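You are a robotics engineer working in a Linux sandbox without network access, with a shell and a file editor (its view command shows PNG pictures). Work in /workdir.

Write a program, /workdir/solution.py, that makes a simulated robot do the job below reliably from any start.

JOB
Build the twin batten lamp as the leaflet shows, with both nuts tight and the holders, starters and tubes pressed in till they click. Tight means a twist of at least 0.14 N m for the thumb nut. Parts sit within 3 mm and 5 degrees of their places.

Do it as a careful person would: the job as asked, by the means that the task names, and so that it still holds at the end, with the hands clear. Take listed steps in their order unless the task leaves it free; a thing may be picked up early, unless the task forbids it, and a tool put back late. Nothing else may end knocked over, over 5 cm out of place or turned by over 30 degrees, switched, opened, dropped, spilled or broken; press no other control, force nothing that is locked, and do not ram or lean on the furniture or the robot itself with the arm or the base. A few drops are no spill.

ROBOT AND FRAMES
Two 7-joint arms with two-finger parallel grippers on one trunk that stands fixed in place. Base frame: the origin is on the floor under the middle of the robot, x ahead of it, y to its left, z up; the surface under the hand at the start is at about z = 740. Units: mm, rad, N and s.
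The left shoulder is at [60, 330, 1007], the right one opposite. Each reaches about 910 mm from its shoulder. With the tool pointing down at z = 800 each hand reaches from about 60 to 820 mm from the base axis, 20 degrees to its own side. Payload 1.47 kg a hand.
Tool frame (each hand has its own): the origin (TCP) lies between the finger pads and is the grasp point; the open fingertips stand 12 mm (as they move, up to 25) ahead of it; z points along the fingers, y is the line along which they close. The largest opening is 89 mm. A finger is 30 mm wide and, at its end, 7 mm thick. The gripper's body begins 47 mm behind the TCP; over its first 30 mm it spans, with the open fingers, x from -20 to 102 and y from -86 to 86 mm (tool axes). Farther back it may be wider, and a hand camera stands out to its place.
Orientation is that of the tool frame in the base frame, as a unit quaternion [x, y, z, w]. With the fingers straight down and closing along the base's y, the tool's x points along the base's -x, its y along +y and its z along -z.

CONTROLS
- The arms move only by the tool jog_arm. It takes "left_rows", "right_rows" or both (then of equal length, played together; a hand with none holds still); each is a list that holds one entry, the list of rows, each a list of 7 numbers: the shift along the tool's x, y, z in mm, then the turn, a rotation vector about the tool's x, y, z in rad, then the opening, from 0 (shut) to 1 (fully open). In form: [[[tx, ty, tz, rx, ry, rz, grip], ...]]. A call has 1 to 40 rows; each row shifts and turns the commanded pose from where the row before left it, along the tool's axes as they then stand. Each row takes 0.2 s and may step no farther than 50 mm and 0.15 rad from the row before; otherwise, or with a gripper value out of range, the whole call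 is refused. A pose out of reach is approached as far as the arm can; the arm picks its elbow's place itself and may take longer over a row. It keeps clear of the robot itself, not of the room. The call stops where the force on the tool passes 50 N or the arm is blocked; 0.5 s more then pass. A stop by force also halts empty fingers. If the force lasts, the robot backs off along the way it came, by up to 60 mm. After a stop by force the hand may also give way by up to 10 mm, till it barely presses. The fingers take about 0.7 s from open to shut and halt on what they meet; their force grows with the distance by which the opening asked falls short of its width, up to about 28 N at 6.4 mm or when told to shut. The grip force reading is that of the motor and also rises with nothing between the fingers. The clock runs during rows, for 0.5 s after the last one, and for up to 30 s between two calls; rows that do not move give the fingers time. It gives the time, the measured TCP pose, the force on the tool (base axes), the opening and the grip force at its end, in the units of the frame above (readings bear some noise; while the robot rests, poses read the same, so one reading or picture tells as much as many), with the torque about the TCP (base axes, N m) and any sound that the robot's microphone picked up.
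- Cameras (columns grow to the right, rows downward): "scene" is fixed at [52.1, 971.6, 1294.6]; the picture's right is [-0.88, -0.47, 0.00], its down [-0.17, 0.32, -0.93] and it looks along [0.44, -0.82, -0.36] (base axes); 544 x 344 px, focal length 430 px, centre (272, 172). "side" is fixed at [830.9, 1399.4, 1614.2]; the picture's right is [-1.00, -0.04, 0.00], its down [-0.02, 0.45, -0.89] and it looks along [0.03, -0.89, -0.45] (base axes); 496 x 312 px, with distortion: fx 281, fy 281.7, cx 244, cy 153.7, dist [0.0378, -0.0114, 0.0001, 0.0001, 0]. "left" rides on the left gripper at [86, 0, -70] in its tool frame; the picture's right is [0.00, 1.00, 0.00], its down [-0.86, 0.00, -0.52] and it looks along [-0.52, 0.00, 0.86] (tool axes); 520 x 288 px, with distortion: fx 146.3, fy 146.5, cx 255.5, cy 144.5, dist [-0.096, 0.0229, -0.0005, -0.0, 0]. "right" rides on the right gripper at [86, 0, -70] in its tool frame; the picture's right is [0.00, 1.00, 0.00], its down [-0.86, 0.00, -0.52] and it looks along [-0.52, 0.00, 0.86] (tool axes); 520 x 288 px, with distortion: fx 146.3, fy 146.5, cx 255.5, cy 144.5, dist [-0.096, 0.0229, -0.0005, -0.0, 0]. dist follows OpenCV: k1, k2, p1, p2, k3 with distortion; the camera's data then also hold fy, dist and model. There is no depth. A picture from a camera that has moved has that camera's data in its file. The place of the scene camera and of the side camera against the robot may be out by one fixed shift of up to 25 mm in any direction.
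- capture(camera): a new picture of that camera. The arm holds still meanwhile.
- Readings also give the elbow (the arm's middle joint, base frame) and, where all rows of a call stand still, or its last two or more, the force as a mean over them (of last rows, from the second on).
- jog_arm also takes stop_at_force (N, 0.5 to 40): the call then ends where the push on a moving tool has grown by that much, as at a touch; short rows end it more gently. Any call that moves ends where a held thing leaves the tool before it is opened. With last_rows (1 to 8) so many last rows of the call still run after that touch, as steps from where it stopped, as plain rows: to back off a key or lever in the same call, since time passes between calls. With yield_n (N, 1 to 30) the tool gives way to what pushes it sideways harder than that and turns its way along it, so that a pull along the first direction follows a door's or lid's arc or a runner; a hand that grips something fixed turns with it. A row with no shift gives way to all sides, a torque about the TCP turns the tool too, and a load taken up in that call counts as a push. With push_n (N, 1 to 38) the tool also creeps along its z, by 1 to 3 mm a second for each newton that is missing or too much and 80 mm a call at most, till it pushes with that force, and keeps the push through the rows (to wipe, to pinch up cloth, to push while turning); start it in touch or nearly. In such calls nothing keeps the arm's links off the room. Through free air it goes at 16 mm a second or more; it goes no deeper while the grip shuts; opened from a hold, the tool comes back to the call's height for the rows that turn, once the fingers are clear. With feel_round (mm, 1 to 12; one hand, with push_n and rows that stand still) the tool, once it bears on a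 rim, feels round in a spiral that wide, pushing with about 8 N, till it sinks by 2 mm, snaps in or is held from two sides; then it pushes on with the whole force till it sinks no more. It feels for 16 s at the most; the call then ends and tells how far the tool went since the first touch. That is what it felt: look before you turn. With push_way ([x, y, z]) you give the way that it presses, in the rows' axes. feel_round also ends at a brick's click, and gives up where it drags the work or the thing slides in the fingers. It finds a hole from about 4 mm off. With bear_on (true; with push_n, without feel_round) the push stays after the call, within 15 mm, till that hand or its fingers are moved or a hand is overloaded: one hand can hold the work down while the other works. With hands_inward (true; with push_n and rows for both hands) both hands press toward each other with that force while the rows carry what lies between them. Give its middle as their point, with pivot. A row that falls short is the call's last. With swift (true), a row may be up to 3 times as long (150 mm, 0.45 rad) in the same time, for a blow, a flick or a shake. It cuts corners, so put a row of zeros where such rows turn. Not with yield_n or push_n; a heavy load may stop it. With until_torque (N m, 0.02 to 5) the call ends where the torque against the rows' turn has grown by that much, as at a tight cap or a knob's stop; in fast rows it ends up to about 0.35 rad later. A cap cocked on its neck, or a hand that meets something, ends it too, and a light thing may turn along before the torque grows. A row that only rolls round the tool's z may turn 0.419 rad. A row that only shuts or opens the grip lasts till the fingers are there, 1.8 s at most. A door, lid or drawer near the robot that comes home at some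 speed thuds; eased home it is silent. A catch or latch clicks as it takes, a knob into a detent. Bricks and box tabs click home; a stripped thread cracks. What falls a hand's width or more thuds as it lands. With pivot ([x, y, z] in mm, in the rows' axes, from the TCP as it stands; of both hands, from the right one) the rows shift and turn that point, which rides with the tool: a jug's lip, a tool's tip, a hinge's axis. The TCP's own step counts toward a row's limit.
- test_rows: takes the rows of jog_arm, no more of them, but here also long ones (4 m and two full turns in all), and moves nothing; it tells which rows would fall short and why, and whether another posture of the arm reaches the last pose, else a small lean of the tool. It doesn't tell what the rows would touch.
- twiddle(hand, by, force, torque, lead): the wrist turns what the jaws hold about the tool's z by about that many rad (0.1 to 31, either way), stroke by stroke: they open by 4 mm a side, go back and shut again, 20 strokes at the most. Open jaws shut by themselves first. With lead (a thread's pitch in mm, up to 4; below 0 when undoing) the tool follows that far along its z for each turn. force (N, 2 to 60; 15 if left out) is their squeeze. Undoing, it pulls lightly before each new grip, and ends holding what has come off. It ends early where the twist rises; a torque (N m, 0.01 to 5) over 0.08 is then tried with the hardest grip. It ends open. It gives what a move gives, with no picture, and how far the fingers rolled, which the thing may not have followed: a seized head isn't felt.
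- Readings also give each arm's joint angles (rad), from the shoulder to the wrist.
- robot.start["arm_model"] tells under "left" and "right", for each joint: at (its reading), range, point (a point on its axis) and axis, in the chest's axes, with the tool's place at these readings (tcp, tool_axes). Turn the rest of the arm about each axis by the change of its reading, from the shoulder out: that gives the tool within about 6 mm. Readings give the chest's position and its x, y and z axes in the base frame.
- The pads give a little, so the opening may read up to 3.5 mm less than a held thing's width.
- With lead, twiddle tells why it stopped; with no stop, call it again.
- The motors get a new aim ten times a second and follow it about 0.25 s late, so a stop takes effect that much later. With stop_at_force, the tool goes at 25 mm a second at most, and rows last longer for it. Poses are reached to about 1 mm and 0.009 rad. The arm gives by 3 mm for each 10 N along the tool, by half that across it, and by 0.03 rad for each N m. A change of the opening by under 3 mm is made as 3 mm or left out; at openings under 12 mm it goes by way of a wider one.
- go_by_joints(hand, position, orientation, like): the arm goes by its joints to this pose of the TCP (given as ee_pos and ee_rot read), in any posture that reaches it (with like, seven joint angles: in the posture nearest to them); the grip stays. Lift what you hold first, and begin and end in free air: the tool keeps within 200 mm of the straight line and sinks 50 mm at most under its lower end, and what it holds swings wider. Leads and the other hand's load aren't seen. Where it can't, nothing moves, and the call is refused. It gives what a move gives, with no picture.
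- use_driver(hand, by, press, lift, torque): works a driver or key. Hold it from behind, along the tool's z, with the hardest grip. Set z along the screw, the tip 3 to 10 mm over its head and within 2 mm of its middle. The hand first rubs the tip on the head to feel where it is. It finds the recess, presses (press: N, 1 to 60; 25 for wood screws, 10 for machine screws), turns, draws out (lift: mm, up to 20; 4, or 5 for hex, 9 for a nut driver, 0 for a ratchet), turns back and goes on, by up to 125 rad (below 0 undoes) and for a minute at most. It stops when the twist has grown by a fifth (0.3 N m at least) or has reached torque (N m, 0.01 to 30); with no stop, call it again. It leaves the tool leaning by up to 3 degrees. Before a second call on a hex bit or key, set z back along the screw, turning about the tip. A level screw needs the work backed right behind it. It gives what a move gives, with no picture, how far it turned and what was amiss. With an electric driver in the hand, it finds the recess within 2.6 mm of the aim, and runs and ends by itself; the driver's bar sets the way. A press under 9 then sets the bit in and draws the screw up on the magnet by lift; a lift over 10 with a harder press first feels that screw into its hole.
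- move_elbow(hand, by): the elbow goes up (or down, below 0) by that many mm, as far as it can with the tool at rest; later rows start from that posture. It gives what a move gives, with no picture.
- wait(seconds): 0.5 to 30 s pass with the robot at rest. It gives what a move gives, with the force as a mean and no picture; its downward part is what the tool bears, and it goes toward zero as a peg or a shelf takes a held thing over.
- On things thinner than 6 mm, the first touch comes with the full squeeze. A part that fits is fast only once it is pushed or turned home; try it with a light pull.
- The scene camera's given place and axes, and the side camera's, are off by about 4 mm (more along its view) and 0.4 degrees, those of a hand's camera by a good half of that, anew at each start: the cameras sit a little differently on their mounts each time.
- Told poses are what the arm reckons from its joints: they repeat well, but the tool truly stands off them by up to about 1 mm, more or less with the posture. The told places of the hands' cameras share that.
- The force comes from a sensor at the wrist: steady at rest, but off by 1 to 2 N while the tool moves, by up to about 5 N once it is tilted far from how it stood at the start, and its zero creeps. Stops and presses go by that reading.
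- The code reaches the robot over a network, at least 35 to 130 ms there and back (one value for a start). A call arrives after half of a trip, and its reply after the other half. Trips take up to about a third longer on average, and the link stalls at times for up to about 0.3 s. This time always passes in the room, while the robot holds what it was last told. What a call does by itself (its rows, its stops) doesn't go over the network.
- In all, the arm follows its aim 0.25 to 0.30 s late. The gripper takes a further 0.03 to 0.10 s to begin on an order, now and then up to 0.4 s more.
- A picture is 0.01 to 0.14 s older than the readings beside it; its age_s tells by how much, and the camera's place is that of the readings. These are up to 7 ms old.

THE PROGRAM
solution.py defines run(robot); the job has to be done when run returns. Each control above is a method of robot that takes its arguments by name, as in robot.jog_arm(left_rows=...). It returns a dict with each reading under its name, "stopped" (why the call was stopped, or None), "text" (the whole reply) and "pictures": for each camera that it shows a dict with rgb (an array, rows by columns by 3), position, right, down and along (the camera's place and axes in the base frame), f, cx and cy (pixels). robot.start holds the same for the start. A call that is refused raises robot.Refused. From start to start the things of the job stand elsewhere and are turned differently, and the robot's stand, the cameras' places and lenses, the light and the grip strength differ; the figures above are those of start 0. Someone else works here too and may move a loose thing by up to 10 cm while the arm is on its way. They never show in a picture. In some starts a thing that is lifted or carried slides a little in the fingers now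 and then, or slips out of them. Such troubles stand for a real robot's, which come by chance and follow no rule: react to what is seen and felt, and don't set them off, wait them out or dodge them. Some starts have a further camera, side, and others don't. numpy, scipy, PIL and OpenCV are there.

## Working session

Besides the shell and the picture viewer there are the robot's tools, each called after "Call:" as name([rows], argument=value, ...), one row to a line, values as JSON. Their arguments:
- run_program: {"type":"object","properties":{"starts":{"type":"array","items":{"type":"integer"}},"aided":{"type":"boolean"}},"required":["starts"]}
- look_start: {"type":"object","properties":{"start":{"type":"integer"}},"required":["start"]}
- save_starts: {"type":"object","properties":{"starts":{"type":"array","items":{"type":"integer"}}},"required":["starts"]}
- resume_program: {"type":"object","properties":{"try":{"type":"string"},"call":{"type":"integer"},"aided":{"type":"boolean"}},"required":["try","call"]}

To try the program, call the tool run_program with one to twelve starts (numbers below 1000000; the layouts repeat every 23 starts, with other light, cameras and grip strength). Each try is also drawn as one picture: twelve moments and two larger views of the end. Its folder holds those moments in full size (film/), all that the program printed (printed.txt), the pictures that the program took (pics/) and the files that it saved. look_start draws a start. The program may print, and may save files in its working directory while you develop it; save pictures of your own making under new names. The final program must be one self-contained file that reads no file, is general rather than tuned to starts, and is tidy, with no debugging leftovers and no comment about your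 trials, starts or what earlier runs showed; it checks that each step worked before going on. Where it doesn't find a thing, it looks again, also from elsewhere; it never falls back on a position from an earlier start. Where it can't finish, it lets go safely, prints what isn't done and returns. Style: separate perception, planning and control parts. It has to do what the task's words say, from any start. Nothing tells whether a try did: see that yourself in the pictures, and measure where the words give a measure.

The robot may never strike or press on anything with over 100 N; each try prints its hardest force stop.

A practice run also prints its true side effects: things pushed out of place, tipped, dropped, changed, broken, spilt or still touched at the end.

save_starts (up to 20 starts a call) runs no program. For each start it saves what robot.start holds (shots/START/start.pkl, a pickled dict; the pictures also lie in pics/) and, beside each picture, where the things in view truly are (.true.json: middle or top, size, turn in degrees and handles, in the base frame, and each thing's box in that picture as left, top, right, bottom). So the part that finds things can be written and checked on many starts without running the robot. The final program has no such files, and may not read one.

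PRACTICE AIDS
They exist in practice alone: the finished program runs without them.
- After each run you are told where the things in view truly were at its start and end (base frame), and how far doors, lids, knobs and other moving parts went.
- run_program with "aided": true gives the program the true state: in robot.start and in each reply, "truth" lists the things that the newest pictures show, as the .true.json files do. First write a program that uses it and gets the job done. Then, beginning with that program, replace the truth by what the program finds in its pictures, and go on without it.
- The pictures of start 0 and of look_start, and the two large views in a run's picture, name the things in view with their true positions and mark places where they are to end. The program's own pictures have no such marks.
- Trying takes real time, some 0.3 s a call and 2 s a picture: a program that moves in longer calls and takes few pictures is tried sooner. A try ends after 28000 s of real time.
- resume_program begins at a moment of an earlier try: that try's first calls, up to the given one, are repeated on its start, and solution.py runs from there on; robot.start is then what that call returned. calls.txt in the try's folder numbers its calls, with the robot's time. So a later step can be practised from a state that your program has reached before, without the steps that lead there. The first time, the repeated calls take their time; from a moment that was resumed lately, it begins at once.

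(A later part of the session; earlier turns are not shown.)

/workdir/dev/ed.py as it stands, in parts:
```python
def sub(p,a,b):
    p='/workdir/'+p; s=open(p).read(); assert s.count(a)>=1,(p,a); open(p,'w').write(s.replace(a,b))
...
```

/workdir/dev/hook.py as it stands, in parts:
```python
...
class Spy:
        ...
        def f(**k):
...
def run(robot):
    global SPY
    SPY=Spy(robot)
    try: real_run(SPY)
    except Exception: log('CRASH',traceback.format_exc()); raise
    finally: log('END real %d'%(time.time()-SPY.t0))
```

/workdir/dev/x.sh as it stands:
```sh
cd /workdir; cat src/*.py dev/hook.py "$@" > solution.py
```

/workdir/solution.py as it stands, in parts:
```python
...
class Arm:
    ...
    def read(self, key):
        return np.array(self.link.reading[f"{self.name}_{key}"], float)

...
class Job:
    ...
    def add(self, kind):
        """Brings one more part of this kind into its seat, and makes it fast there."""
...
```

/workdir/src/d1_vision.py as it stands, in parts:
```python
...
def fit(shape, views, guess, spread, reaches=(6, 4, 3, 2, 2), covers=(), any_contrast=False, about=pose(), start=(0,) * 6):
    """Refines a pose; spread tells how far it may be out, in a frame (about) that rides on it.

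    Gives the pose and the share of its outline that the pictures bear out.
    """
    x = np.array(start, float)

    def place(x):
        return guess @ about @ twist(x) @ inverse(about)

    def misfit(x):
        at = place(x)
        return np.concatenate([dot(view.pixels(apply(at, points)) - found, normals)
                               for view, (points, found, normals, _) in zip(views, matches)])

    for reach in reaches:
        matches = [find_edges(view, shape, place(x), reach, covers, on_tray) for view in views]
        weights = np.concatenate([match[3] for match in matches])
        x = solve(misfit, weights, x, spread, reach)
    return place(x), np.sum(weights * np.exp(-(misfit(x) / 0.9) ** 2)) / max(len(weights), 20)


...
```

```bash
cd /workdir && cat src/h_arm.py src/i_cell.py
```

```text
# ======================================================================================
# Control: one arm
# ======================================================================================

TOUCH = 4.0    # N at which a move ends as a touch


class Setback(Exception):
    """A step did not work out; it may be tried again."""


def note(text):
    print(text, flush=True)


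class Link:
    """The robot, with its latest readings and a count of the catches that it has heard take."""

    def __init__(self, robot):
        self.robot, self.reading, self.clicks = robot, robot.start, 0

    def call(self, name, **arguments):
        try:
            reply = getattr(self.robot, name)(**arguments)
        except self.robot.Refused as refusal:
            raise Setback(f"{name} was refused: {refusal}") from refusal
        self.clicks += reply["text"].count("snap") - reply["text"].count("pop")
        if name != "capture":
            self.reading = reply
        return reply


class Arm:
    """Moves one arm and keeps track of the pose that it is aiming for."""

    def __init__(self, link, name):
        start = link.reading
        self.link, self.name, self.offset, self.tare = link, name, np.zeros(3), np.zeros(3)
        self.model = Kinematics(start["arm_model"][name],
                                pose(start["chest position"], np.transpose(start["chest axes"])))
        self.aim, self.grip = self.pose, self.opening
        self.camera = Camera(start["pictures"][name], self.pose)

    def read(self, key):
        return np.array(self.link.reading[f"{self.name}_{key}"], float)

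    @property
    def pose(self):
        return pose(self.read("ee_pos") + self.offset, Rotation.from_quat(self.read("ee_rot")).as_matrix())

    @property
    def joints(self):
        return self.read("joint angles")

    @property
    def opening(self):
        return float(np.clip(self.read("opening"), 0, OPEN))

    @property
    def holds(self):
        return self.grip == 0 and self.opening > 2

    @property
    def force(self):
        return self.read("wrist_force") - self.tare

    def boxes(self):
        """The arm and its hand as obstacles for the other arm."""
        centres, radii = self.model.balls(self.joints)
        return ([Box(pose(centre), -radius * np.ones(3), radius * np.ones(3)) for centre, radius in zip(centres, radii)]
                + [Box(self.pose, (-60, -90, -190), (120, 90, 25))])

    def look(self):
        picture = self.link.call("capture", camera=self.name)["pictures"][self.name]
        return View(picture["rgb"], self.camera, self.pose, self.opening)

    def jog(self, steps, **options):
        rows = [[*map(float, step), self.grip / OPEN] for step in steps]
        return self.link.call("jog_arm", **{f"{self.name}_rows": [rows]}, **options)["stopped"]

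    def set_opening(self, width):
        self.grip = float(np.clip(width, 0, OPEN))
        self.jog([np.zeros(6)])

    def move(self, target, step=25.0, force=None):
        """Goes straight to a pose by that many mm a row; tells whether it got there unstopped."""
        start, six = self.aim, untwist(inverse(self.aim) @ target)
        count = int(np.clip(np.ceil(max(np.linalg.norm(six[:3]) / step, np.linalg.norm(six[3:]) / 0.1)), 1, 40))
        steps = [np.r_[Rotation.from_rotvec(-six[3:] * i / count).apply(six[:3]), six[3:]] / count
                 for i in range(count)]
        stopped = self.jog(steps, **({"stop_at_force": force} if force else {}))
        self.aim = target
        if stopped:
            way = unit(target[:3, 3] - start[:3, 3])
            self.aim = shifted(target, way * (way @ (self.pose[:3, 3] - target[:3, 3])))
            distance, angle = gap_between(self.aim, self.pose)
            if distance > 3 or angle > 0.03:
                self.aim = self.pose
            if "left the tool" in stopped:
                raise Setback(f"the {self.name} hand lost its part")
        return not stopped

    def shift(self, by, step=25.0, force=None):
        return self.move(shifted(self.aim, by), step, force)

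    def lower(self, depth, step=1.2):
        """Sinks from free air by that much at most, till it touches; tells whether it did."""
        self.tare = self.read("wrist_force")
        return not self.shift(-depth * Z, step, TOUCH)

    def press(self, most, clicks):
        """Pushes down, harder by steps, up to that force or count of clicks, and eases off again.

        The arm bends as it pushes, so each step also takes out the tilt and the sideways force.
        """
        axes, upright = self.aim[:3, :3], self.pose[:3, :3]
        worst = np.zeros(3)
        for _ in range(20):
            lacking = most - self.force[2]
            worst = np.maximum(worst, (self.force[2], np.linalg.norm(self.force[:2]), 1000 * gap_between(pose(axes=upright), self.pose)[1]))
            if lacking < 1.5 or self.link.clicks >= clicks:
                break
            step = 0.22 * self.force * (1, 1, 0) - np.clip(lacking / 2.2, 1, 3) * Z
            if not self.move(pose(self.aim[:3, 3] + step, upright @ self.pose[:3, :3].T @ self.aim[:3, :3]), 1.5):
                break
        log("force", worst)
        self.move(pose(self.pose[:3, 3], axes), step=4)

    def swing(self, target, joints):
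        """Goes to a pose by the joints, ending in the given posture; by halves if that is refused."""
        try:
            reading = self.link.call("go_by_joints", hand=self.name, like=joints.tolist(),
                                     position=(target[:3, 3] - self.offset).tolist(),
                                     orientation=Rotation.from_matrix(target[:3, :3]).as_quat().tolist())
        except Setback:
            if np.abs(joints - self.joints).max() > 0.5:
                half = (joints + self.joints) / 2
                self.swing(self.model.forward(half), half)
                self.swing(target, joints)
            elif not self.move(target) or gap_between(self.pose, target)[0] > 10:
                raise
            return
        self.aim = self.pose if reading["stopped"] else target
        if reading["stopped"]:
            raise Setback(f"the {self.name} arm was stopped: {reading['stopped']}")

    def travel(self, target, boxes, onward=None, carried=()):
        """Goes to a pose on a path that keeps hand, arm and carried points off the boxes.

        It ends in a posture that also suits the onward pose.
        """
        joints, _ = best_posture(self.model, target if onward is None else onward, boxes, self.joints)
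        if joints is not None and onward is not None:
            joints, _ = best_posture(self.model, target, boxes, joints, pull=5)
        if joints is None:
            raise Setback(f"a pose is out of the {self.name} arm's reach")
        centres, radii = hand_balls(self.opening)
        points = np.vstack([centres, finger_points(self.opening)[::3], np.reshape(carried, (-1, 3))])
        path = plan_path(self.model, self.joints, joints, boxes, (points, np.pad(radii, (0, len(points) - len(radii)))))
        if not path:
            raise Setback(f"the {self.name} arm has no clear path")
        for via in path[:-1]:
            self.swing(self.model.forward(via), via)
        self.swing(target, joints)


# ======================================================================================
# Control: both arms looking over the bench
# ======================================================================================

BENCH = np.array([600.0, 50.0, 740.0])    # about the middle of the surface before the robot


class Workcell:
    """The two arms, of which one works at a time, and what they have seen."""

    def __init__(self, robot):
        self.link = Link(robot)
        self.arms = {name: Arm(self.link, name) for name in HANDS}
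        self.scene = None

    def boxes(self, arm, without=None):
        """What that arm has to keep off; all near the bench, as long as that is not known."""
        unknown = [Box(pose(BENCH), (-2000, -2000, -500), (2000, 2000, 90)),
                   Box(pose(BENCH), (160, -2000, -500), (2000, 2000, 280))]
        return (self.scene.boxes(without) if self.scene else unknown) + self.arms[OTHER[arm.name]].boxes()

    def park(self, arm):
        target = pose((300, SIDE[arm.name] * 500, 980), pointing_down(0, -0.2))
        if gap_between(arm.pose, target)[0] > 20:
            arm.travel(target, self.boxes(arm))

    def free(self, arm):
        """Sets down whatever the hand still holds, and lifts the hand clear."""
        if arm.grip == 0:
            arm.set_opening(0)
        if arm.holds:
            arm.lower(arm.pose[2, 3] - BENCH[2], step=4)
            arm.set_opening(arm.opening + RELEASE)
        if arm.pose[2, 3] < BENCH[2] + 110:
            arm.shift((BENCH[2] + 120 - arm.pose[2, 3]) * Z, force=15)

    def engage(self, arm):
        self.park(self.arms[OTHER[arm.name]])
        return arm

    def arm_near(self, point):
        return self.arms["left" if point[1] > 0 else "right"]

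    def look_down(self, arm, point, height, yaws=(0.0,), lean=-0.2):
        """A view from that high over a point."""
        self.engage(arm)
        target = plan_look(arm, point, height, self.boxes(arm), yaws, lean)
        if target is None:
            raise Setback(f"the {arm.name} arm cannot look at {np.round(point)}")
        arm.travel(target, self.boxes(arm))
        if arm.grip < OPEN:
            arm.set_opening(OPEN)
        return arm.look()

    def find_tray(self):
        for name, x, y, height in (("left", 0, 0, 430), ("right", -40, -150, 400), ("left", -60, 200, 380),
                                   ("right", -100, -50, 330)):
            view = self.look_down(self.arms[name], BENCH + (x, y, 0), height)
            tray, score = find_tray(view, BENCH[2] - TABLE_TOP)
            if score > 0.6:
                return tray
        raise Setback("the tray is not to be seen")

    def calibrate(self):
        """Finds the tray, and trims each hand's camera, and the arms to each other, on it."""
        tray = self.find_tray()
        self.scene = Scene(tray, tray)
        found = {}
        for name, arm in self.arms.items():
            views = [self.look_down(arm, apply(tray, (x, SIDE[name] * y, 0)), height, [SIDE[name] * yaw], lean)
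                     for x, y, height, yaw, lean in ((-15, -60, 190, -1.6, 0.3), (-80, 60, 180, 0, -1.1),
                                                     (-15, 110, 200, 1.6, -0.2))]
            found[name] = calibrate(arm.camera, views, tray)
        tray = found["left"] @ twist(untwist(inverse(found["left"]) @ found["right"]) / 2)
        for name, arm in self.arms.items():
            arm.offset = arm.offset + tray[:3, 3] - found[name][:3, 3]
            arm.aim = arm.pose
        self.scene = Scene(tray, tray)

    def tray_in(self, view, held=()):
        """The tray's pose as one view from close by shows it."""
        covers = [part.cover for part in (*self.scene.fitted, *self.scene.loose, *held)]
        tray, score = fit(TRAY, [view], self.scene.tray, (2, 2, 0.5, 1e-5, 1e-5, 0.01), (5, 3, 2), covers)
        log("tray", round(score, 2), untwist(inverse(self.scene.tray) @ tray)[[0, 1, 2, 5]])
        if score < 0.55:
            raise Setback("the tray is not where it was")
        return tray

    def survey(self, variant=0):
        """Looks over the whole bench and finds the loose parts; a variant looks from elsewhere."""
        scene, views = self.scene, []
        nudge = turn(Z, 2.4 * variant) @ X * (35 if variant else 0)
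        for x, y in ((110, -300), (-110, -300), (-110, 0), (110, 0), (110, 300), (-110, 300)):
            point = apply(scene.board, (x, y, 0)) + nudge
            views.append(self.look_down(self.arms["right" if y < 0 else "left"], point, 260))
        known, scene.loose = scene.loose, []
        for kind in (TUBE, DRIVER, NUT, STARTER, HOLDER):
            missing = len(scene.free_seats(kind))
            for _, part in spot_parts(kind, views, scene)[:missing + 4] if missing else []:
                part = self.confirm(part, known, views)
                if part and not any(np.linalg.norm(part.middle - other.middle) < 12 for other in scene.loose):
                    scene.loose.append(part)
                    missing -= 1
                if not missing:
                    break

    def confirm(self, guess, known, views):
        """The part that a guess stands for: a known one that has not moved, or else one seen from close by."""
        for part in known:
            if part.kind is guess.kind and np.linalg.norm(part.middle - guess.middle) < 20:
                if fit(part.kind.shape, views, part.pose, (0.3,) * 3 + (0.005,) * 3, (2,))[1] > 0.6:
                    return part
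        return guess if self.inspect(guess, self.arm_near(guess.middle)) else None

    def close_views(self, arm, part):
        """Two views of a part's place from close by; none if the arm does not get there."""
        self.engage(arm)
        height = 190 if part.kind in (TUBE, DRIVER) else 150 if part.seat else 140
        above = plan_look(arm, part.middle, height, self.boxes(arm), np.arange(-3, 3) * np.pi / 3)
        if above is None:
            return []
        arm.travel(above @ pose(-25 * Y), self.boxes(arm))
        if arm.grip < OPEN:
            arm.set_opening(OPEN)
        first = arm.look()
        arm.move(above @ pose(25 * Y))
        return [first, arm.look()]

    def inspect(self, part, arm):
        """Measures a loose part's pose; tells whether it is there."""
        views = self.close_views(arm, part)
        place, score = locate(part.kind, views, self.scene, part.middle, without=part) if views else (None, 0)
        log(f"{part.kind.name} near {np.round(part.middle)} seen with score {score:.2f}")
        if score > 0.55:
            part.pose = place
        return score > 0.55

    def check(self, part):
        """Looks whether a part stands in its seat; if it does not, it counts as lost."""
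        arm = min(self.arms.values(), key=lambda arm: np.linalg.norm(arm.pose[:3, 3] - part.middle))
        tag("check", part.kind.name, part.pose)
        views = self.close_views(arm, part)
        covers = [other.cover for other in self.scene.fitted if other is not part]
        place, score = fit(part.kind.shape, views, part.pose, (1.5, 1.5, 3, 0.02, 0.02, 0.02), (4, 3, 2, 2), covers, True)
        log("check", round(score, 2), place[:3, 3] - part.pose[:3, 3], dev_truth(part))
```

```bash
cd /workdir && cat src/j_skills.py src/k_job.py; cat dev/sm.py dev/ed.py dev/fake.py dev/pre.py
```

```text
# ======================================================================================
# Control: taking, fitting and tightening the parts
# ======================================================================================

TIGHT = 0.22    # N m to which the thumb nuts are turned


@dataclass
class Entry:
    """How a part goes into its seat; heights are those over its seated pose."""
    rim: float              # where it bears if it misses
    lowest: float           # between these it has gone in
    highest: float
    play: float             # how far aside it may be for that
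    beside: tuple = None    # the way to a level face next to the seat, on which its height can be felt
    clicks: bool = True


ENTRIES = {DRIVER: Entry(STUD_TOP, -6, 4, 0.7, clicks=False),
           NUT: Entry(STUD_TOP - FLANGE_TOP, 2, 6.5, 0.5, (12.5, 0, 0), clicks=False),
           HOLDER: Entry(9, -2, 7.9, 1.0, (0, 13, 0)),
           STARTER: Entry(8, -2, 4.5, 0.7, (0, 7, 0)),
           TUBE: Entry(17, -6, 9, 1.2)}


class Handling:
    """Carries out one transfer, and checks each step of it."""

    def __init__(self, cell, transfer):
        self.cell, self.scene, self.arm = cell, cell.scene, transfer.arm
        self.part, self.grasp, self.goal, self.seat = transfer.part, transfer.grasp, transfer.goal, transfer.seat
        self.kind, self.hold, self.entry = self.part.kind, self.grasp.hold, ENTRIES[self.part.kind]
        self.home = cell.link.clicks + 1

    @property
    def held(self):
        return Part(self.kind, self.arm.pose @ inverse(self.hold))

    def carry_out(self):
        log("==", self.kind.name, self.arm.name, self.seat, round(self.grasp.width), round(self.grasp.opening), self.part.middle)
        self.cell.engage(self.arm)
        self.scene.failed.append(self.part.pose @ self.hold)
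        self.pick()
        try:
            self.arm.shift(50 * Z)
            self.check_grip()
            if self.seat:
                self.fit()
            else:
                self.lay_down(self.scene.tray @ self.goal)
        except Setback:
            self.put_back()
            raise
        self.scene.failed.pop()

    def pick(self):
        arm, part, tool = self.arm, self.part, self.part.pose @ self.hold
        arm.set_opening(self.grasp.opening)
        arm.travel(tool @ pose(-APPROACH * Z), self.cell.boxes(arm), tool)
        tag("pre", self.kind.name, part.pose)
        place, score = glimpse(part, arm.look(), self.scene)
        log("pre", round(score, 2), apply(place, self.kind.middle) - part.middle)
        if score < 0.3:
            raise Setback(f"the {self.kind.name} is not where it was")
        tool = place @ self.hold
        if not arm.move(tool, step=5, force=6):
            log("blocked", apply(inverse(tool), arm.pose[:3, 3]))
            if gap_between(arm.pose, tool)[0] > 3:
                arm.move(arm.aim @ pose(-20 * Z))
                raise Setback(f"the fingers do not get round the {self.kind.name}")
            arm.move(arm.aim @ pose(-0.8 * Z))
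        arm.set_opening(0)
        self.hold = shifted(self.hold, self.hold[:3, :3] @ (apply(inverse(tool), arm.pose[:3, 3]) * (1, 0, 1)))
        if abs(arm.opening - self.grasp.width) > 3.5:
            arm.set_opening(max(self.grasp.opening, arm.opening + 4))
            raise Setback(f"the fingers missed the {self.kind.name}")

    def check_grip(self):
        if abs(self.arm.opening - self.grasp.width) > 4:
            raise Setback(f"the {self.kind.name} has slipped")

    def carry(self, place, by):
        """Brings the part to a pose near its place."""
        tool = place @ self.hold
        outline = np.vstack([edges[::12, 0] for edges in self.kind.shape.edges])
        self.arm.travel(shifted(tool, by), self.cell.boxes(self.arm, self.part), tool, apply(inverse(self.hold), outline))
        self.check_grip()

    def let_go(self):
        self.arm.set_opening(self.arm.opening + RELEASE)
        self.arm.shift(55 * Z, step=15)

    def lay_down(self, place):
        self.carry(place, 45 * Z)
        if not (self.arm.lower(36, step=5) or self.arm.lower(20, step=1.5)):
            raise Setback(f"there is nothing to lay the {self.kind.name} on")
        log("laid", round(self.held.pose[2, 3] - place[2, 3], 1))
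        self.part.pose = place
        self.let_go()

    def put_back(self):
        if self.arm.grip == 0:
            self.arm.set_opening(0)
            self.arm.shift(30 * Z)
            if abs(self.arm.opening - self.grasp.width) < 4:
                self.lay_down(self.part.pose)

    def fit(self):
        link, part = self.cell.link, self.part
        for _ in range(2):
            self.measure_hold()
            place = self.hover()
            if self.enter(place):
                break
            self.arm.shift(40 * Z, step=10)
        else:
            raise Setback(f"the {self.kind.name} does not go into its seat")
        self.arm.press(34 if self.entry.clicks else 8 if self.kind is DRIVER else 0, self.home)
        log("pressed", link.clicks >= self.home, self.held.pose[:3, 3] - place[:3, 3])
        part.pose, part.seat = self.scene.tray @ self.goal, self.seat
        self.scene.loose.remove(part)
        self.scene.fitted.append(part)
        self.let_go()
        part.fast = link.clicks >= self.home or self.kind is DRIVER

    def measure_hold(self):
        """Sees how the part sits in the fingers, if it can against a plain piece of the tray."""
        place, boxes = self.scene.tray @ self.goal, self.scene.boxes(self.part)
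        sight = place[:3, 3] - (place @ self.hold @ self.arm.camera.mount)[:3, 3]
        plain = apply(self.scene.tray, np.copysign((40, 105, 0), self.seat) * [(1, 1, 1), (-1, 1, 1)])
        ways = plain - place[:3, 3] + 60 * sight / sight[2] if self.entry.beside else []
        ways = [way for way in ways if reaches(self.arm, shifted(place @ self.hold, way), boxes)]
        self.carry(place, ways[0] if ways else APPROACH * Z)
        tag("hover", self.kind.name, self.hold)
        hold, score = gauge(self.kind, self.arm.look(), self.hold)
        log("gauge", round(score, 2), untwist(self.hold @ inverse(hold)) * [1, 1, 1, 57, 57, 57], dev_truth(self.held))
        room = hand_room((place @ hold)[None], self.grasp.width + RELEASE, boxes)[0]
        if score < 0.35 or room < 0 or not reaches(self.arm, place @ hold, boxes):
            log("room", room)
            raise Setback(f"the {self.kind.name} sits badly in the fingers")
        self.hold = hold

    def hover(self):
        """Brings the part close over its seat; gives the seat's pose as it is seen from there."""
        tool = self.scene.tray @ self.goal @ self.hold
        self.arm.move(shifted(tool, (self.arm.aim[2, 3] - tool[2, 3]) * Z))
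        if not self.arm.move(shifted(tool, (self.entry.rim + 10) * Z), step=5, force=6):
            raise Setback(f"something is in the way of the {self.kind.name}")
        tag("seat", self.kind.name, self.hold)
        return self.cell.tray_in(self.arm.look(), [self.held]) @ self.goal

    def touch(self, place, aside):
        """Lowers the part, that far aside of its place, till it touches; gives its offset from the place."""
        start = shifted(place @ self.hold, aside + (self.entry.rim + 4) * Z)
        rise = start[2, 3] - self.arm.aim[2, 3]
        if rise > 0:
            self.arm.shift(rise * Z, step=4)
        self.arm.move(shifted(start, max(-rise, 0) * Z), step=3)
        self.arm.lower(self.entry.rim + 12 + max(-rise, 0))
        self.check_grip()
        log("touch", np.array(aside), self.held.pose[:3, 3] - place[:3, 3])
        return self.held.pose[:3, 3] - place[:3, 3]

    def feel_level(self, place):
        """Touches down beside the seat, which tells how far along the line of sight the part is held."""
        sides = np.outer((1, -1), self.scene.tray[:3, :3] @ self.entry.beside)
        tools = np.array([shifted(place @ self.hold, side) for side in sides])
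        side = sides[np.argmax(hand_room(tools, self.grasp.width, self.scene.boxes(self.part)))]
        too_high = self.touch(place, side)[2] + self.kind.shape.corners[:, 2].min()
        eye = (self.hold @ self.arm.camera.mount)[:3, 3]
        self.hold = shifted(self.hold, too_high * eye / eye[2])

    def enter(self, place):
        """Feels for the seat by light touches; tells whether the part has gone in."""
        entry, misses, drift = self.entry, [], np.zeros(3)
        if entry.beside:
            self.feel_level(place)
        for _ in range(16):
            aim = plan_probe(misses, entry.play) - drift
            offset = self.touch(place, aim)
            if entry.highest < offset[2] < entry.rim - 0.45:    # it bears on the chamfer
                self.arm.press(11, self.home)
                log("coax", self.held.pose[:3, 3] - place[:3, 3])
            if entry.lowest < self.held.pose[2, 3] - place[2, 3] < entry.highest:
                return True
            misses.append(offset * (1, 1, 0))
            drift += 0.6 * (misses[-1] - aim - drift)
        return False


def come_down_on(cell, point, opening, roll_room=0.0):
    """Brings a hand upright over a point of the tray; gives the arm and the pose with its fingertips there."""
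    plan = plan_from_above(cell.arms.values(), apply(cell.scene.tray, point), opening, cell.scene.boxes(), roll_room)
    if plan is None:
        raise Setback("no hand gets over the part")
    arm, tool = plan
    cell.engage(arm).set_opening(opening)
    arm.travel(shifted(tool, 40 * Z), cell.boxes(arm), tool)
    tag("above")
    return arm, cell.tray_in(arm.look()) @ inverse(cell.scene.tray) @ tool


def tighten(cell, nut):
    """Runs a nut down its stud till the twist rises, and tries it again to see that it stays."""
    arm, tool = come_down_on(cell, np.add(nut.seat, 32 * Z), 40, roll_room=1.0)
    if not arm.move(tool, step=5, force=6):
        raise Setback("the fingers do not get round the thumb nut")
    for _ in range(8):
        reading = cell.link.call("twiddle", hand=arm.name, by=31, force=15, torque=TIGHT, lead=0.8)
        arm.aim, arm.grip = arm.pose, arm.opening
        log("twiddle", reading["fingers rolled"], reading["stopped"], arm.pose[:3, 3] - tool[:3, 3], arm.joints)
        nut.fast = "torque asked" in (reading["stopped"] or "") and abs(reading["fingers rolled"]) < 0.5
        if nut.fast:
            break
    arm.set_opening(40)
    arm.shift(50 * Z, step=15)


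def press_home(cell, part):
    """Presses on a part with shut fingers, where it has not clicked in the hand."""
    top, home = part.kind.shape.corners[:, 2].max(), cell.link.clicks + 1
    for along in (110, -110) if part.kind is TUBE else (0, 0):
        arm, tool = come_down_on(cell, np.add(part.seat, (0, along, top)), 0)
        arm.move(shifted(tool, 14 * Z), step=5, force=TOUCH)
        arm.lower(20)
        arm.press(43, home)
        proud = arm.pose[2, 3] - tool[2, 3]
        log("pressed home", cell.link.clicks >= home, arm.pose[:3, 3] - tool[:3, 3])
        arm.shift(45 * Z, step=15)
        if cell.link.clicks >= home:
            break
    part.fast = cell.link.clicks >= home or proud < 0.8


# ======================================================================================
# The job, in the leaflet's order
# ======================================================================================

STEPS = (DRIVER, NUT, HOLDER, STARTER, TUBE)
PATIENCE = 12    # setbacks in a row after which a step is given up


class Job:
    def __init__(self, robot):
        self.cell, self.surveys = Workcell(robot), 0

    def persist(self, action, *arguments):
        """Repeats an action, after a new look round, till it works out."""
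        for attempt in range(PATIENCE):
            try:
                if attempt:
                    self.recover()
                return action(*arguments)
            except Setback as setback:
                note(f"Setback: {setback}.")
                log("SETBACK", setback)
        raise Setback("too many setbacks in a row")

    def recover(self):
        for arm in self.cell.arms.values():
            self.cell.free(arm)
        if self.surveys:
            self.survey()

    def survey(self):
        self.surveys += 1
        tag("survey")
        self.cell.survey(self.surveys - 1)

    def build(self):
        tag("cal")
        self.persist(self.cell.calibrate)
        dev_cal(self.cell)
        self.persist(self.survey)
        for kind in STEPS:
            while self.missing(kind):
                self.persist(self.add, kind)
            note(f"Fitted: {len(kind.seats)} x {kind.name}.")

    def missing(self, kind):
        fitted = self.cell.scene.fitted if self.cell.scene else []
        return len(kind.seats) - sum(part.kind is kind and part.fast for part in fitted)

    def add(self, kind):
        """Brings one more part of this kind into its seat, and makes it fast there."""
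        for _ in range(5):
            part = next((part for part in self.cell.scene.fitted if not part.checked), None)
            if part:
                return self.secure(part)
            Handling(self.cell, self.next_transfer(kind)).carry_out()
        raise Setback(f"no {kind.name} comes to lie as needed")

    def next_transfer(self, kind):
        """Chooses a part, looks at it afresh and plans for it as it then lies."""
        scene, arms = self.cell.scene, list(self.cell.arms.values())
        parts = [part for part in scene.loose if part.kind is kind]
        if not parts:
            raise Setback(f"no {kind.name} is to be seen")
        transfer = plan_next(arms, parts, scene)
        tag("inspect")
        if transfer and not self.cell.inspect(transfer.part, transfer.arm):
            raise Setback(f"the {kind.name} is not where it was")
        transfer = transfer and plan_next(arms, [transfer.part], scene)
        if not transfer:
            raise Setback(f"the fingers can get at no {kind.name}")
        return transfer

    def secure(self, part):
        self.cell.check(part)
        if not part.fast:
            (tighten if part.kind is NUT else press_home)(self.cell, part)
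            self.cell.check(part)
        if not part.fast:
            raise Setback(f"the {part.kind.name} is not fast")
        part.checked = True

    def finish(self):
        """Lets go, takes the hands away and tells what is not done."""
        for action, arm in itertools.product((self.cell.free, self.cell.park), self.cell.arms.values()):
            try:
                action(arm)
            except Setback as setback:
                note(f"Setback: {setback}.")
        undone = [f"{self.missing(kind)} x {kind.name}" for kind in STEPS if self.missing(kind)]
        note(f"Not done: {', '.join(undone)}." if undone else "The lamp is built.")


def run(robot):
    job = Job(robot)
    try:
        job.build()
    except Setback as setback:
        note(f"Giving up: {setback}.")
    finally:
        job.finish()
import sys,glob,re
num=lambda s:[float(x) for x in re.findall(r'-?\d+\.?\d*',s)]
flt=sys.argv[2].split(',') if len(sys.argv)>2 else None
for d in sorted(glob.glob('/workdir/runs/'+sys.argv[1]+'_*')):
    out=[]; cur=''
    for l in open(d+'/log.txt'):
        w=l.split()
        if len(w)<3 or not w[0].isdigit(): out.append(l.rstrip()); continue
        k=w[2]; r=l.split(None,3)[3].strip() if len(w)>3 else ''; v=num(r)
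        if k=='==':
            out.append(cur); m=re.match(r'(.*) (left|right) (None|\(.*?\)) (\d+) (\d+)',r); cur='%s %s %s %s'%(w[0],m[1].split()[-1][:4],m[2][0],'relay' if m[3]=='None' else '')
        elif k=='pre': cur+=' p%.2f'%v[0]
        elif k=='gauge': cur+=' g%.2f(%.1f,%.0f,%.0f)'%(v[0],(v[1]**2+v[2]**2)**.5,(v[4]**2+v[5]**2)**.5,v[6]); nt=0
        elif k=='touch':
            nt+=1
            if abs(v[0])+abs(v[1])>6: cur+=' ref%.1f'%v[5]
            elif nt<8: cur+=' (%.1f %.1f|%.1f)'%tuple(v[3:6])
            else: cur+=' %.1f'%v[5]
        elif k=='coax': cur+='>(%.1f %.1f|%.1f)'%tuple(v[:3])
        elif k=='pressed': cur+=(' H' if 'home' in r else ' P')+('+' if 'True' in r else '-')+'%.1f'%v[2]
        elif k=='force': cur+=' F%.0f/%.0f'%tuple(v[:2])
        elif k=='twiddle': cur+=' tw%.1f'%v[0]
        elif k=='check': cur+=' c%.2f'%v[0]
        elif k=='laid': cur+=' laid%.1f'%v[0]
        elif k=='tray':
            if v[0]<.85: cur+=' tray%.2f'%v[0]
        elif 'seen with' in l: pass
        else: cur+=' !%s:%s %s'%(w[0],k[:5],r[-48:])
    out.append(cur); print('#',d.split('/')[-1])
    for o in out:
        if o and (not flt or any(f in o for f in flt)): print(o)
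def sub(p,a,b):
    p='/workdir/'+p; s=open(p).read(); assert s.count(a)>=1,(p,a); open(p,'w').write(s.replace(a,b))
def cut(p,a,b,new=''):
    p='/workdir/'+p; s=open(p).read(); i=s.index(a); j=s.index(b,i+1) if b else len(s); open(p,'w').write(s[:i]+new+s[j:])
class Fake:
    class Refused(Exception): pass
    def __init__(s,n=0):
        s.start=load(f'/workdir/shots/{n}/start.pkl'); s.r=dict(s.start); s.k={h:Kinematics(s.start['arm_model'][h],pose([0,0,1007])) for h in HANDS}; s.n=0
    def go_by_joints(s,hand,position,orientation,like):
        s.n+=1; s.r['time']+=.7+np.abs(np.array(like)-s.r[hand+'_joint angles']).max()/.8
        s.r.update({hand+'_ee_pos':position,hand+'_ee_rot':orientation,hand+'_joint angles':like}); return s.r
import sys,glob,time; sys.path.insert(0,'/workdir/dev')
from cam import load,save,grid,up
exec(compile(''.join(open(f).read() for f in sorted(glob.glob('/workdir/src/*.py'))+['/workdir/dev/dv.py']),'/workdir/solution.py','exec'))
np.set_printoptions(precision=3,suppress=True,linewidth=160)
```

```bash
cd /workdir && cat > dev/lint.py <<'E'
import sys,symtable,builtins,ast,re
p=sys.argv[1] if len(sys.argv)>1 else '/workdir/solution.py'
s=open(p).read(); top=symtable.symtable(s,p,'exec')
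G={x.get_name() for x in top.get_symbols() if x.is_assigned() or x.is_imported() or x.is_namespace()}|{'SPY'}
used=set()
def free_below(t):
    out=set()
    for c in t.get_children():
        out|={x.get_name() for x in c.get_symbols() if x.is_free()}|free_below(c)
    return out
def walk(t,path):
    for x in t.get_symbols():
        n=x.get_name()
        if x.is_referenced() and (x.is_global() or t is top):
            used.add(n)
            if n not in G and not hasattr(builtins,n): print('UNDEFINED',path,n)
        if t.get_type()=='function' and x.is_local() and not x.is_referenced() and n not in free_below(t) and n not in('_','self','.0','s'): print('unused local',path,n)
    for c in t.get_children(): walk(c,path+'.'+c.get_name())
walk(top,'')
print('unused globals',sorted(G-used-{'run'}))
tree=ast.parse(s); attrs={n.attr for n in ast.walk(tree) if isinstance(n,ast.Attribute) and isinstance(n.ctx,ast.Load)}
print('unused methods',[f.name for c in ast.walk(tree) if isinstance(c,ast.ClassDef) for f in c.body if isinstance(f,ast.FunctionDef) and f.name not in attrs and not f.name.startswith('__')])
E
python3 - <<'E'
exec(open('dev/ed.py').read())
sub('src/d1_vision.py','covers, on_tray)','covers, any_contrast)')
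sub('dev/hook.py',"traceback.format_exc()); raise","traceback.format_exc()); print('CRASH')")
E
sh dev/x.sh; python3 dev/lint.py; cat dev/t_sur.py dev/dv.py dev/t_plan.py dev/caps.py; ls runs | tail -30; du -sh runs; df -h /workdir | tail -1
```

```text
unused local .Shape.__init__ spacing
unused local .first_entry eye
unused local .rectangle half_x
unused local .rectangle half_y
unused local .rectangle z
unused local .rectangle x
unused local .rectangle y
unused local .block half_x
unused local .block half_y
unused local .block x
unused local .block y
unused local .turned x
unused local .turned y
unused local .holder_shape side
unused local .finger_points half
unused local .finger_points tip
unused local .finger_points thick
unused local .Scene.things without
unused local .Scene.covers without
unused local .find_edges covers
unused local .fit shape
unused local .fit covers
unused local .fit any_contrast
unused local .fit.misfit at
unused local .calibrate top
unused local .calibrate.misfit at
unused local .colour_share points
unused local .spun place
unused local .Kinematics.balls links
unused local .Kinematics.nudged scale
unused local .arm_clearance centres
unused local .arm_clearance radii
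unused local .grasp_axes leans
unused local .plan_grasps cost
unused local .plan_grasps penalty
unused local .seat_goals yaws
unused local .seat_goals spins
unused local .lying_goals spot
unused local .lying_goals yaws
unused local .lying_goals scene
unused globals ['end_pinch']
unused methods []
exec(open('/workdir/dev/pre.py').read())
for d in sys.argv[1:] or sorted(glob.glob('/workdir/data/*')):
    V,tray=dataset(d if '/' in d else '/workdir/data/'+d); S=[v for v in V if v.tag=='survey']; sc=mkscene(tray["left"]); t0=time.time(); out=d[14:]
    for k in (TUBE,DRIVER,NUT,STARTER,HOLDER):
        tr=np.array([t['centre'] for v in S for t in v.truth if t['name']==k.name])
        R=spot_parts(k,S,sc)[:len(k.seats)+1]; out+=' |'+k.name.split()[-1][0]
        for s,p in R:
            e=np.linalg.norm(tr-p.middle,axis=1).min(); out+=' %d:%s'%(100*s,'%d'%e if e<20 else 'X')
        sc.loose+=[p for s,p in R[:len(k.seats)]]
    print(out,'%.0fs'%(time.time()-t0))
import pickle
def tp(r,h): return pose(r[h+'_ee_pos'],Rotation.from_quat(r[h+'_ee_rot']).as_matrix())
def mkview(p,cams): h=p['hand']; return View(p['rgb'],cams[h],tp(p['read'],h),p['read'][h+'_opening'])
def cams0():
    s=pickle.load(open('/workdir/shots/0/start.pkl','rb')); c={h:Camera(s['pictures'][h],tp(s,h)) for h in HANDS}
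    import os
    if os.path.exists('/workdir/dev/cams0.pkl'):
        for h,d in pickle.load(open('/workdir/dev/cams0.pkl','rb')).items(): c[h].__dict__.update(d)
    return c
def lying(c,head,mid,el=0):
    z=turn(Z,rad(head))@turn(Y,-rad(el))@X; return pose(np.array(c)-z*mid,axes_from(z,Z))
def draw(view,things,k=3,box=None,at=None):
    im=cv2.resize(view.rgb.astype(np.uint8),None,fx=k,fy=k,interpolation=cv2.INTER_CUBIC); c=None
    for shape,T,*l in things:
        P,_,_=shape.outline(apply(inverse(T),view.eye[:3,3]),None if l and l[0] else T[2,:3]); P=apply(T,P); uv=view.pixels(P)
        if c is None and len(uv): c=(uv.min(0)+uv.max(0))/2
        for u,v in uv[view.shows(P)]: cv2.circle(im,(int(round((u+.5)*k-.5)),int(round((v+.5)*k-.5))),1 if k>3 else 0,(255,0,0),-1)
    if at is not None: c=np.array(at)
    if box:
        c=(np.clip(c,0,[519,287])*k).astype(int); im=cv2.copyMakeBorder(im,box,box,box,box,0)[c[1]:c[1]+2*box,c[0]:c[0]+2*box]
    return im
def dataset(d):
    import glob
    cams={}; tray={}
    for h in HANDS:
        c,T=load(f'{d}/cal_{h}.pkl'); cams[h]=Camera.__new__(Camera); cams[h].__dict__.update(c); tray[h]=T
    out=[]
    for f in sorted(glob.glob(d+'/cap_*.pkl')):
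        p=load(f); v=mkview(p,cams); v.tag=p['tag']; v.truth=p['truth']; v.h=p['hand']; v.n=int(f.split('_')[-1][:-4]); out.append(v)
    for h in HANDS:
        c=[v for v in out if v.tag=='cal' and v.h==h]; top=apply(tray[h],patch((-50,50),(-140,140),(0,0))[::7])
        if c: w=np.median(np.vstack([sample(v.rgb,v.pixels(top)[None])[0,v.shows(top)] for v in c]),axis=0); cams[h].white=w/w.mean()
    return out,tray
def mkscene(T): return Scene(T,T,[],[])
def log(*a): pass
def tag(*a): pass
exec(open('/workdir/dev/pre.py').read()); exec(open('/workdir/dev/fake.py').read())
K={k.name:k for k in (DRIVER,NUT,HOLDER,STARTER,TUBE)}
L=load('/workdir/dev/layouts.pkl')
link=Link(Fake(0)); arms=[Arm(link,h) for h in HANDS]
def desc(t):
    a=t.part.pose@t.grasp.hold; b=t.goal@t.grasp.hold
    return '%s%d/%d:%.1f'%(t.arm.name[0],np.degrees(angle_between(a[:3,2],-Z)),np.degrees(angle_between(b[:3,2],-Z)),t.cost)
for n in [int(a) for a in sys.argv[1:]] or sorted(L):
    sc=mkscene(L[n][0]); sc.loose=[Part(K[k],T) for k,T in L[n][1]]; out=str(n); t0=time.time()
    for k in K.values():
        seats=list(k.seats); out+=' |'
        while seats:
            P=[p for p in sc.loose if p.kind is k]
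            t=next(filter(None,(f(arms,p,seats,sc,r) for r in (1.5,.4) for f in (plan_fitting,plan_relaying) for p in P)),None)
            if t and not t.seat:
                out+=' [%s w%d/%d @%d,%d]'%(desc(t),t.grasp.width,t.grasp.opening,*apply(t.goal,k.middle)[:2].round()); t.part.pose=sc.tray@t.goal; continue
            if t: out+=' '+desc(t); seat,goal,p=t.seat,t.goal,t.part
            else: out+=' NO'; seat=seats[0]; goal=pose(seat); p=P[0]
            seats.remove(seat); sc.loose.remove(p); sc.fitted.append(Part(k,sc.tray@goal))
    print(out,'%.0fs'%(time.time()-t0),flush=True)
# usage: caps.py run n1,n2,.. [k] [box] [cols]
exec(open('/workdir/dev/pre.py').read())
K={k.name:k for k in (DRIVER,NUT,HOLDER,STARTER,TUBE)}
ims=[]; k=int(sys.argv[2]); box=int(sys.argv[3]); cols=int(sys.argv[4])
for spec in sys.argv[1].split():
  r,ns=spec.split(':'); d=glob.glob('/workdir/runs/'+r.replace('s','_start'))[0]; cams={}
  for h in HANDS:
    c,T=load(f'{d}/cal_{h}.pkl'); cams[h]=Camera.__new__(Camera); cams[h].__dict__.update(c)
  have=sorted(int(f.split('_')[-1][:-4]) for f in glob.glob(d+'/cap_*.pkl'))
  for n in ns.split(','):
    n=min(have,key=lambda m:abs(m-int(n))); p=load(f'{d}/cap_{n:04d}.pkl'); v=mkview(p,cams); t=p['tag']; th=[]
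    if isinstance(t,tuple): th=[(K[t[1]].shape,t[2] if t[0] in('pre','check') else v.tool@inverse(t[2]),t[0]!='pre')]
    im=draw(v,th,k=k,box=box or None,at=(257,168)); cv2.putText(im,'%s %d %s'%(r,n,t[0] if th else t),(2,14),0,.5,(255,255,0),1); ims.append(im)
save('/tmp/a.png',grid(ims,cols))
011_start0
011_start11
011_start14
011_start16
011_start17
011_start20
011_start21
011_start22
011_start5
011_start7
012_start0
013_start0
013_start7
013_start9
014_start0
014_start4
014_start7
014_start9
015_start1
015_start10
015_start11
015_start12
015_start14
015_start2
015_start3
015_start4
015_start5
015_start6
015_start8
015_start9
1.3G	runs
/dev/vda        252G  3.0G   79G   4% /
```

```bash
cd /workdir && cat > dev/lint.py <<'E'
import sys,builtins,ast,dis,types
p=sys.argv[1] if len(sys.argv)>1 else '/workdir/solution.py'
s=open(p).read(); top=compile(s,p,'exec')
G={i.argval for i in dis.get_instructions(top) if i.opname in('STORE_NAME','STORE_GLOBAL')}|{'SPY'}; used=set()
def walk(c):
    I=list(dis.get_instructions(c)); own={i.argval for i in I if i.opname=='STORE_NAME'}
    for i in I:
        if i.opname in('LOAD_GLOBAL','LOAD_NAME'):
            used.add(i.argval)
            if i.argval not in G|own and not hasattr(builtins,i.argval) and not i.argval.startswith('__'): print('UNDEFINED',c.co_qualname,i.argval)
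    for k in c.co_consts:
        if isinstance(k,types.CodeType): walk(k)
walk(top); tree=ast.parse(s)
for f in ast.walk(tree):
    if isinstance(f,ast.FunctionDef):
        N=[n for n in ast.walk(f) if isinstance(n,ast.Name)]
        u=({n.id for n in N if isinstance(n.ctx,ast.Store)}|{a.arg for a in f.args.args})-{n.id for n in N if isinstance(n.ctx,ast.Load)}-{'_','self','s'}
        if u: print('unused local',f.name,u)
attrs={n.attr for n in ast.walk(tree) if isinstance(n,ast.Attribute) and isinstance(n.ctx,ast.Load)}
print('unused',sorted(G-used-{'run','SPY'}),[f.name for c in ast.walk(tree) if isinstance(c,ast.ClassDef) for f in c.body if isinstance(f,ast.FunctionDef) and f.name not in attrs and not f.name.startswith('__')])
E
python3 dev/lint.py; OMP_NUM_THREADS=1 python3 dev/t_sur.py 0 2 5 11
```

```text
unused [] []
 |t 79:8 78:8 23:X |d 70:10 43:X |n 79:1 65:0 21:X |s 81:0 78:7 |h 68:0 62:1 60:0 56:12 36:13 3s
 |t 84:8 80:7 39:X |d 65:10 36:X |n 76:2 74:1 39:X |s 79:7 68:9 |h 64:2 64:5 57:6 50:6 45:X 2s
 |t 83:10 83:8 38:X |d 52:5 43:X |n 74:4 64:0 22:X |s 81:0 80:6 |h 73:0 67:1 63:2 61:2 42:X 3s
 |t 80:10 78:9 27:X |d 58:0 40:X |n 67:1 62:2 23:X |s 79:1 67:9 |h 57:2 57:3 56:4 43:4 35:X 2s
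```

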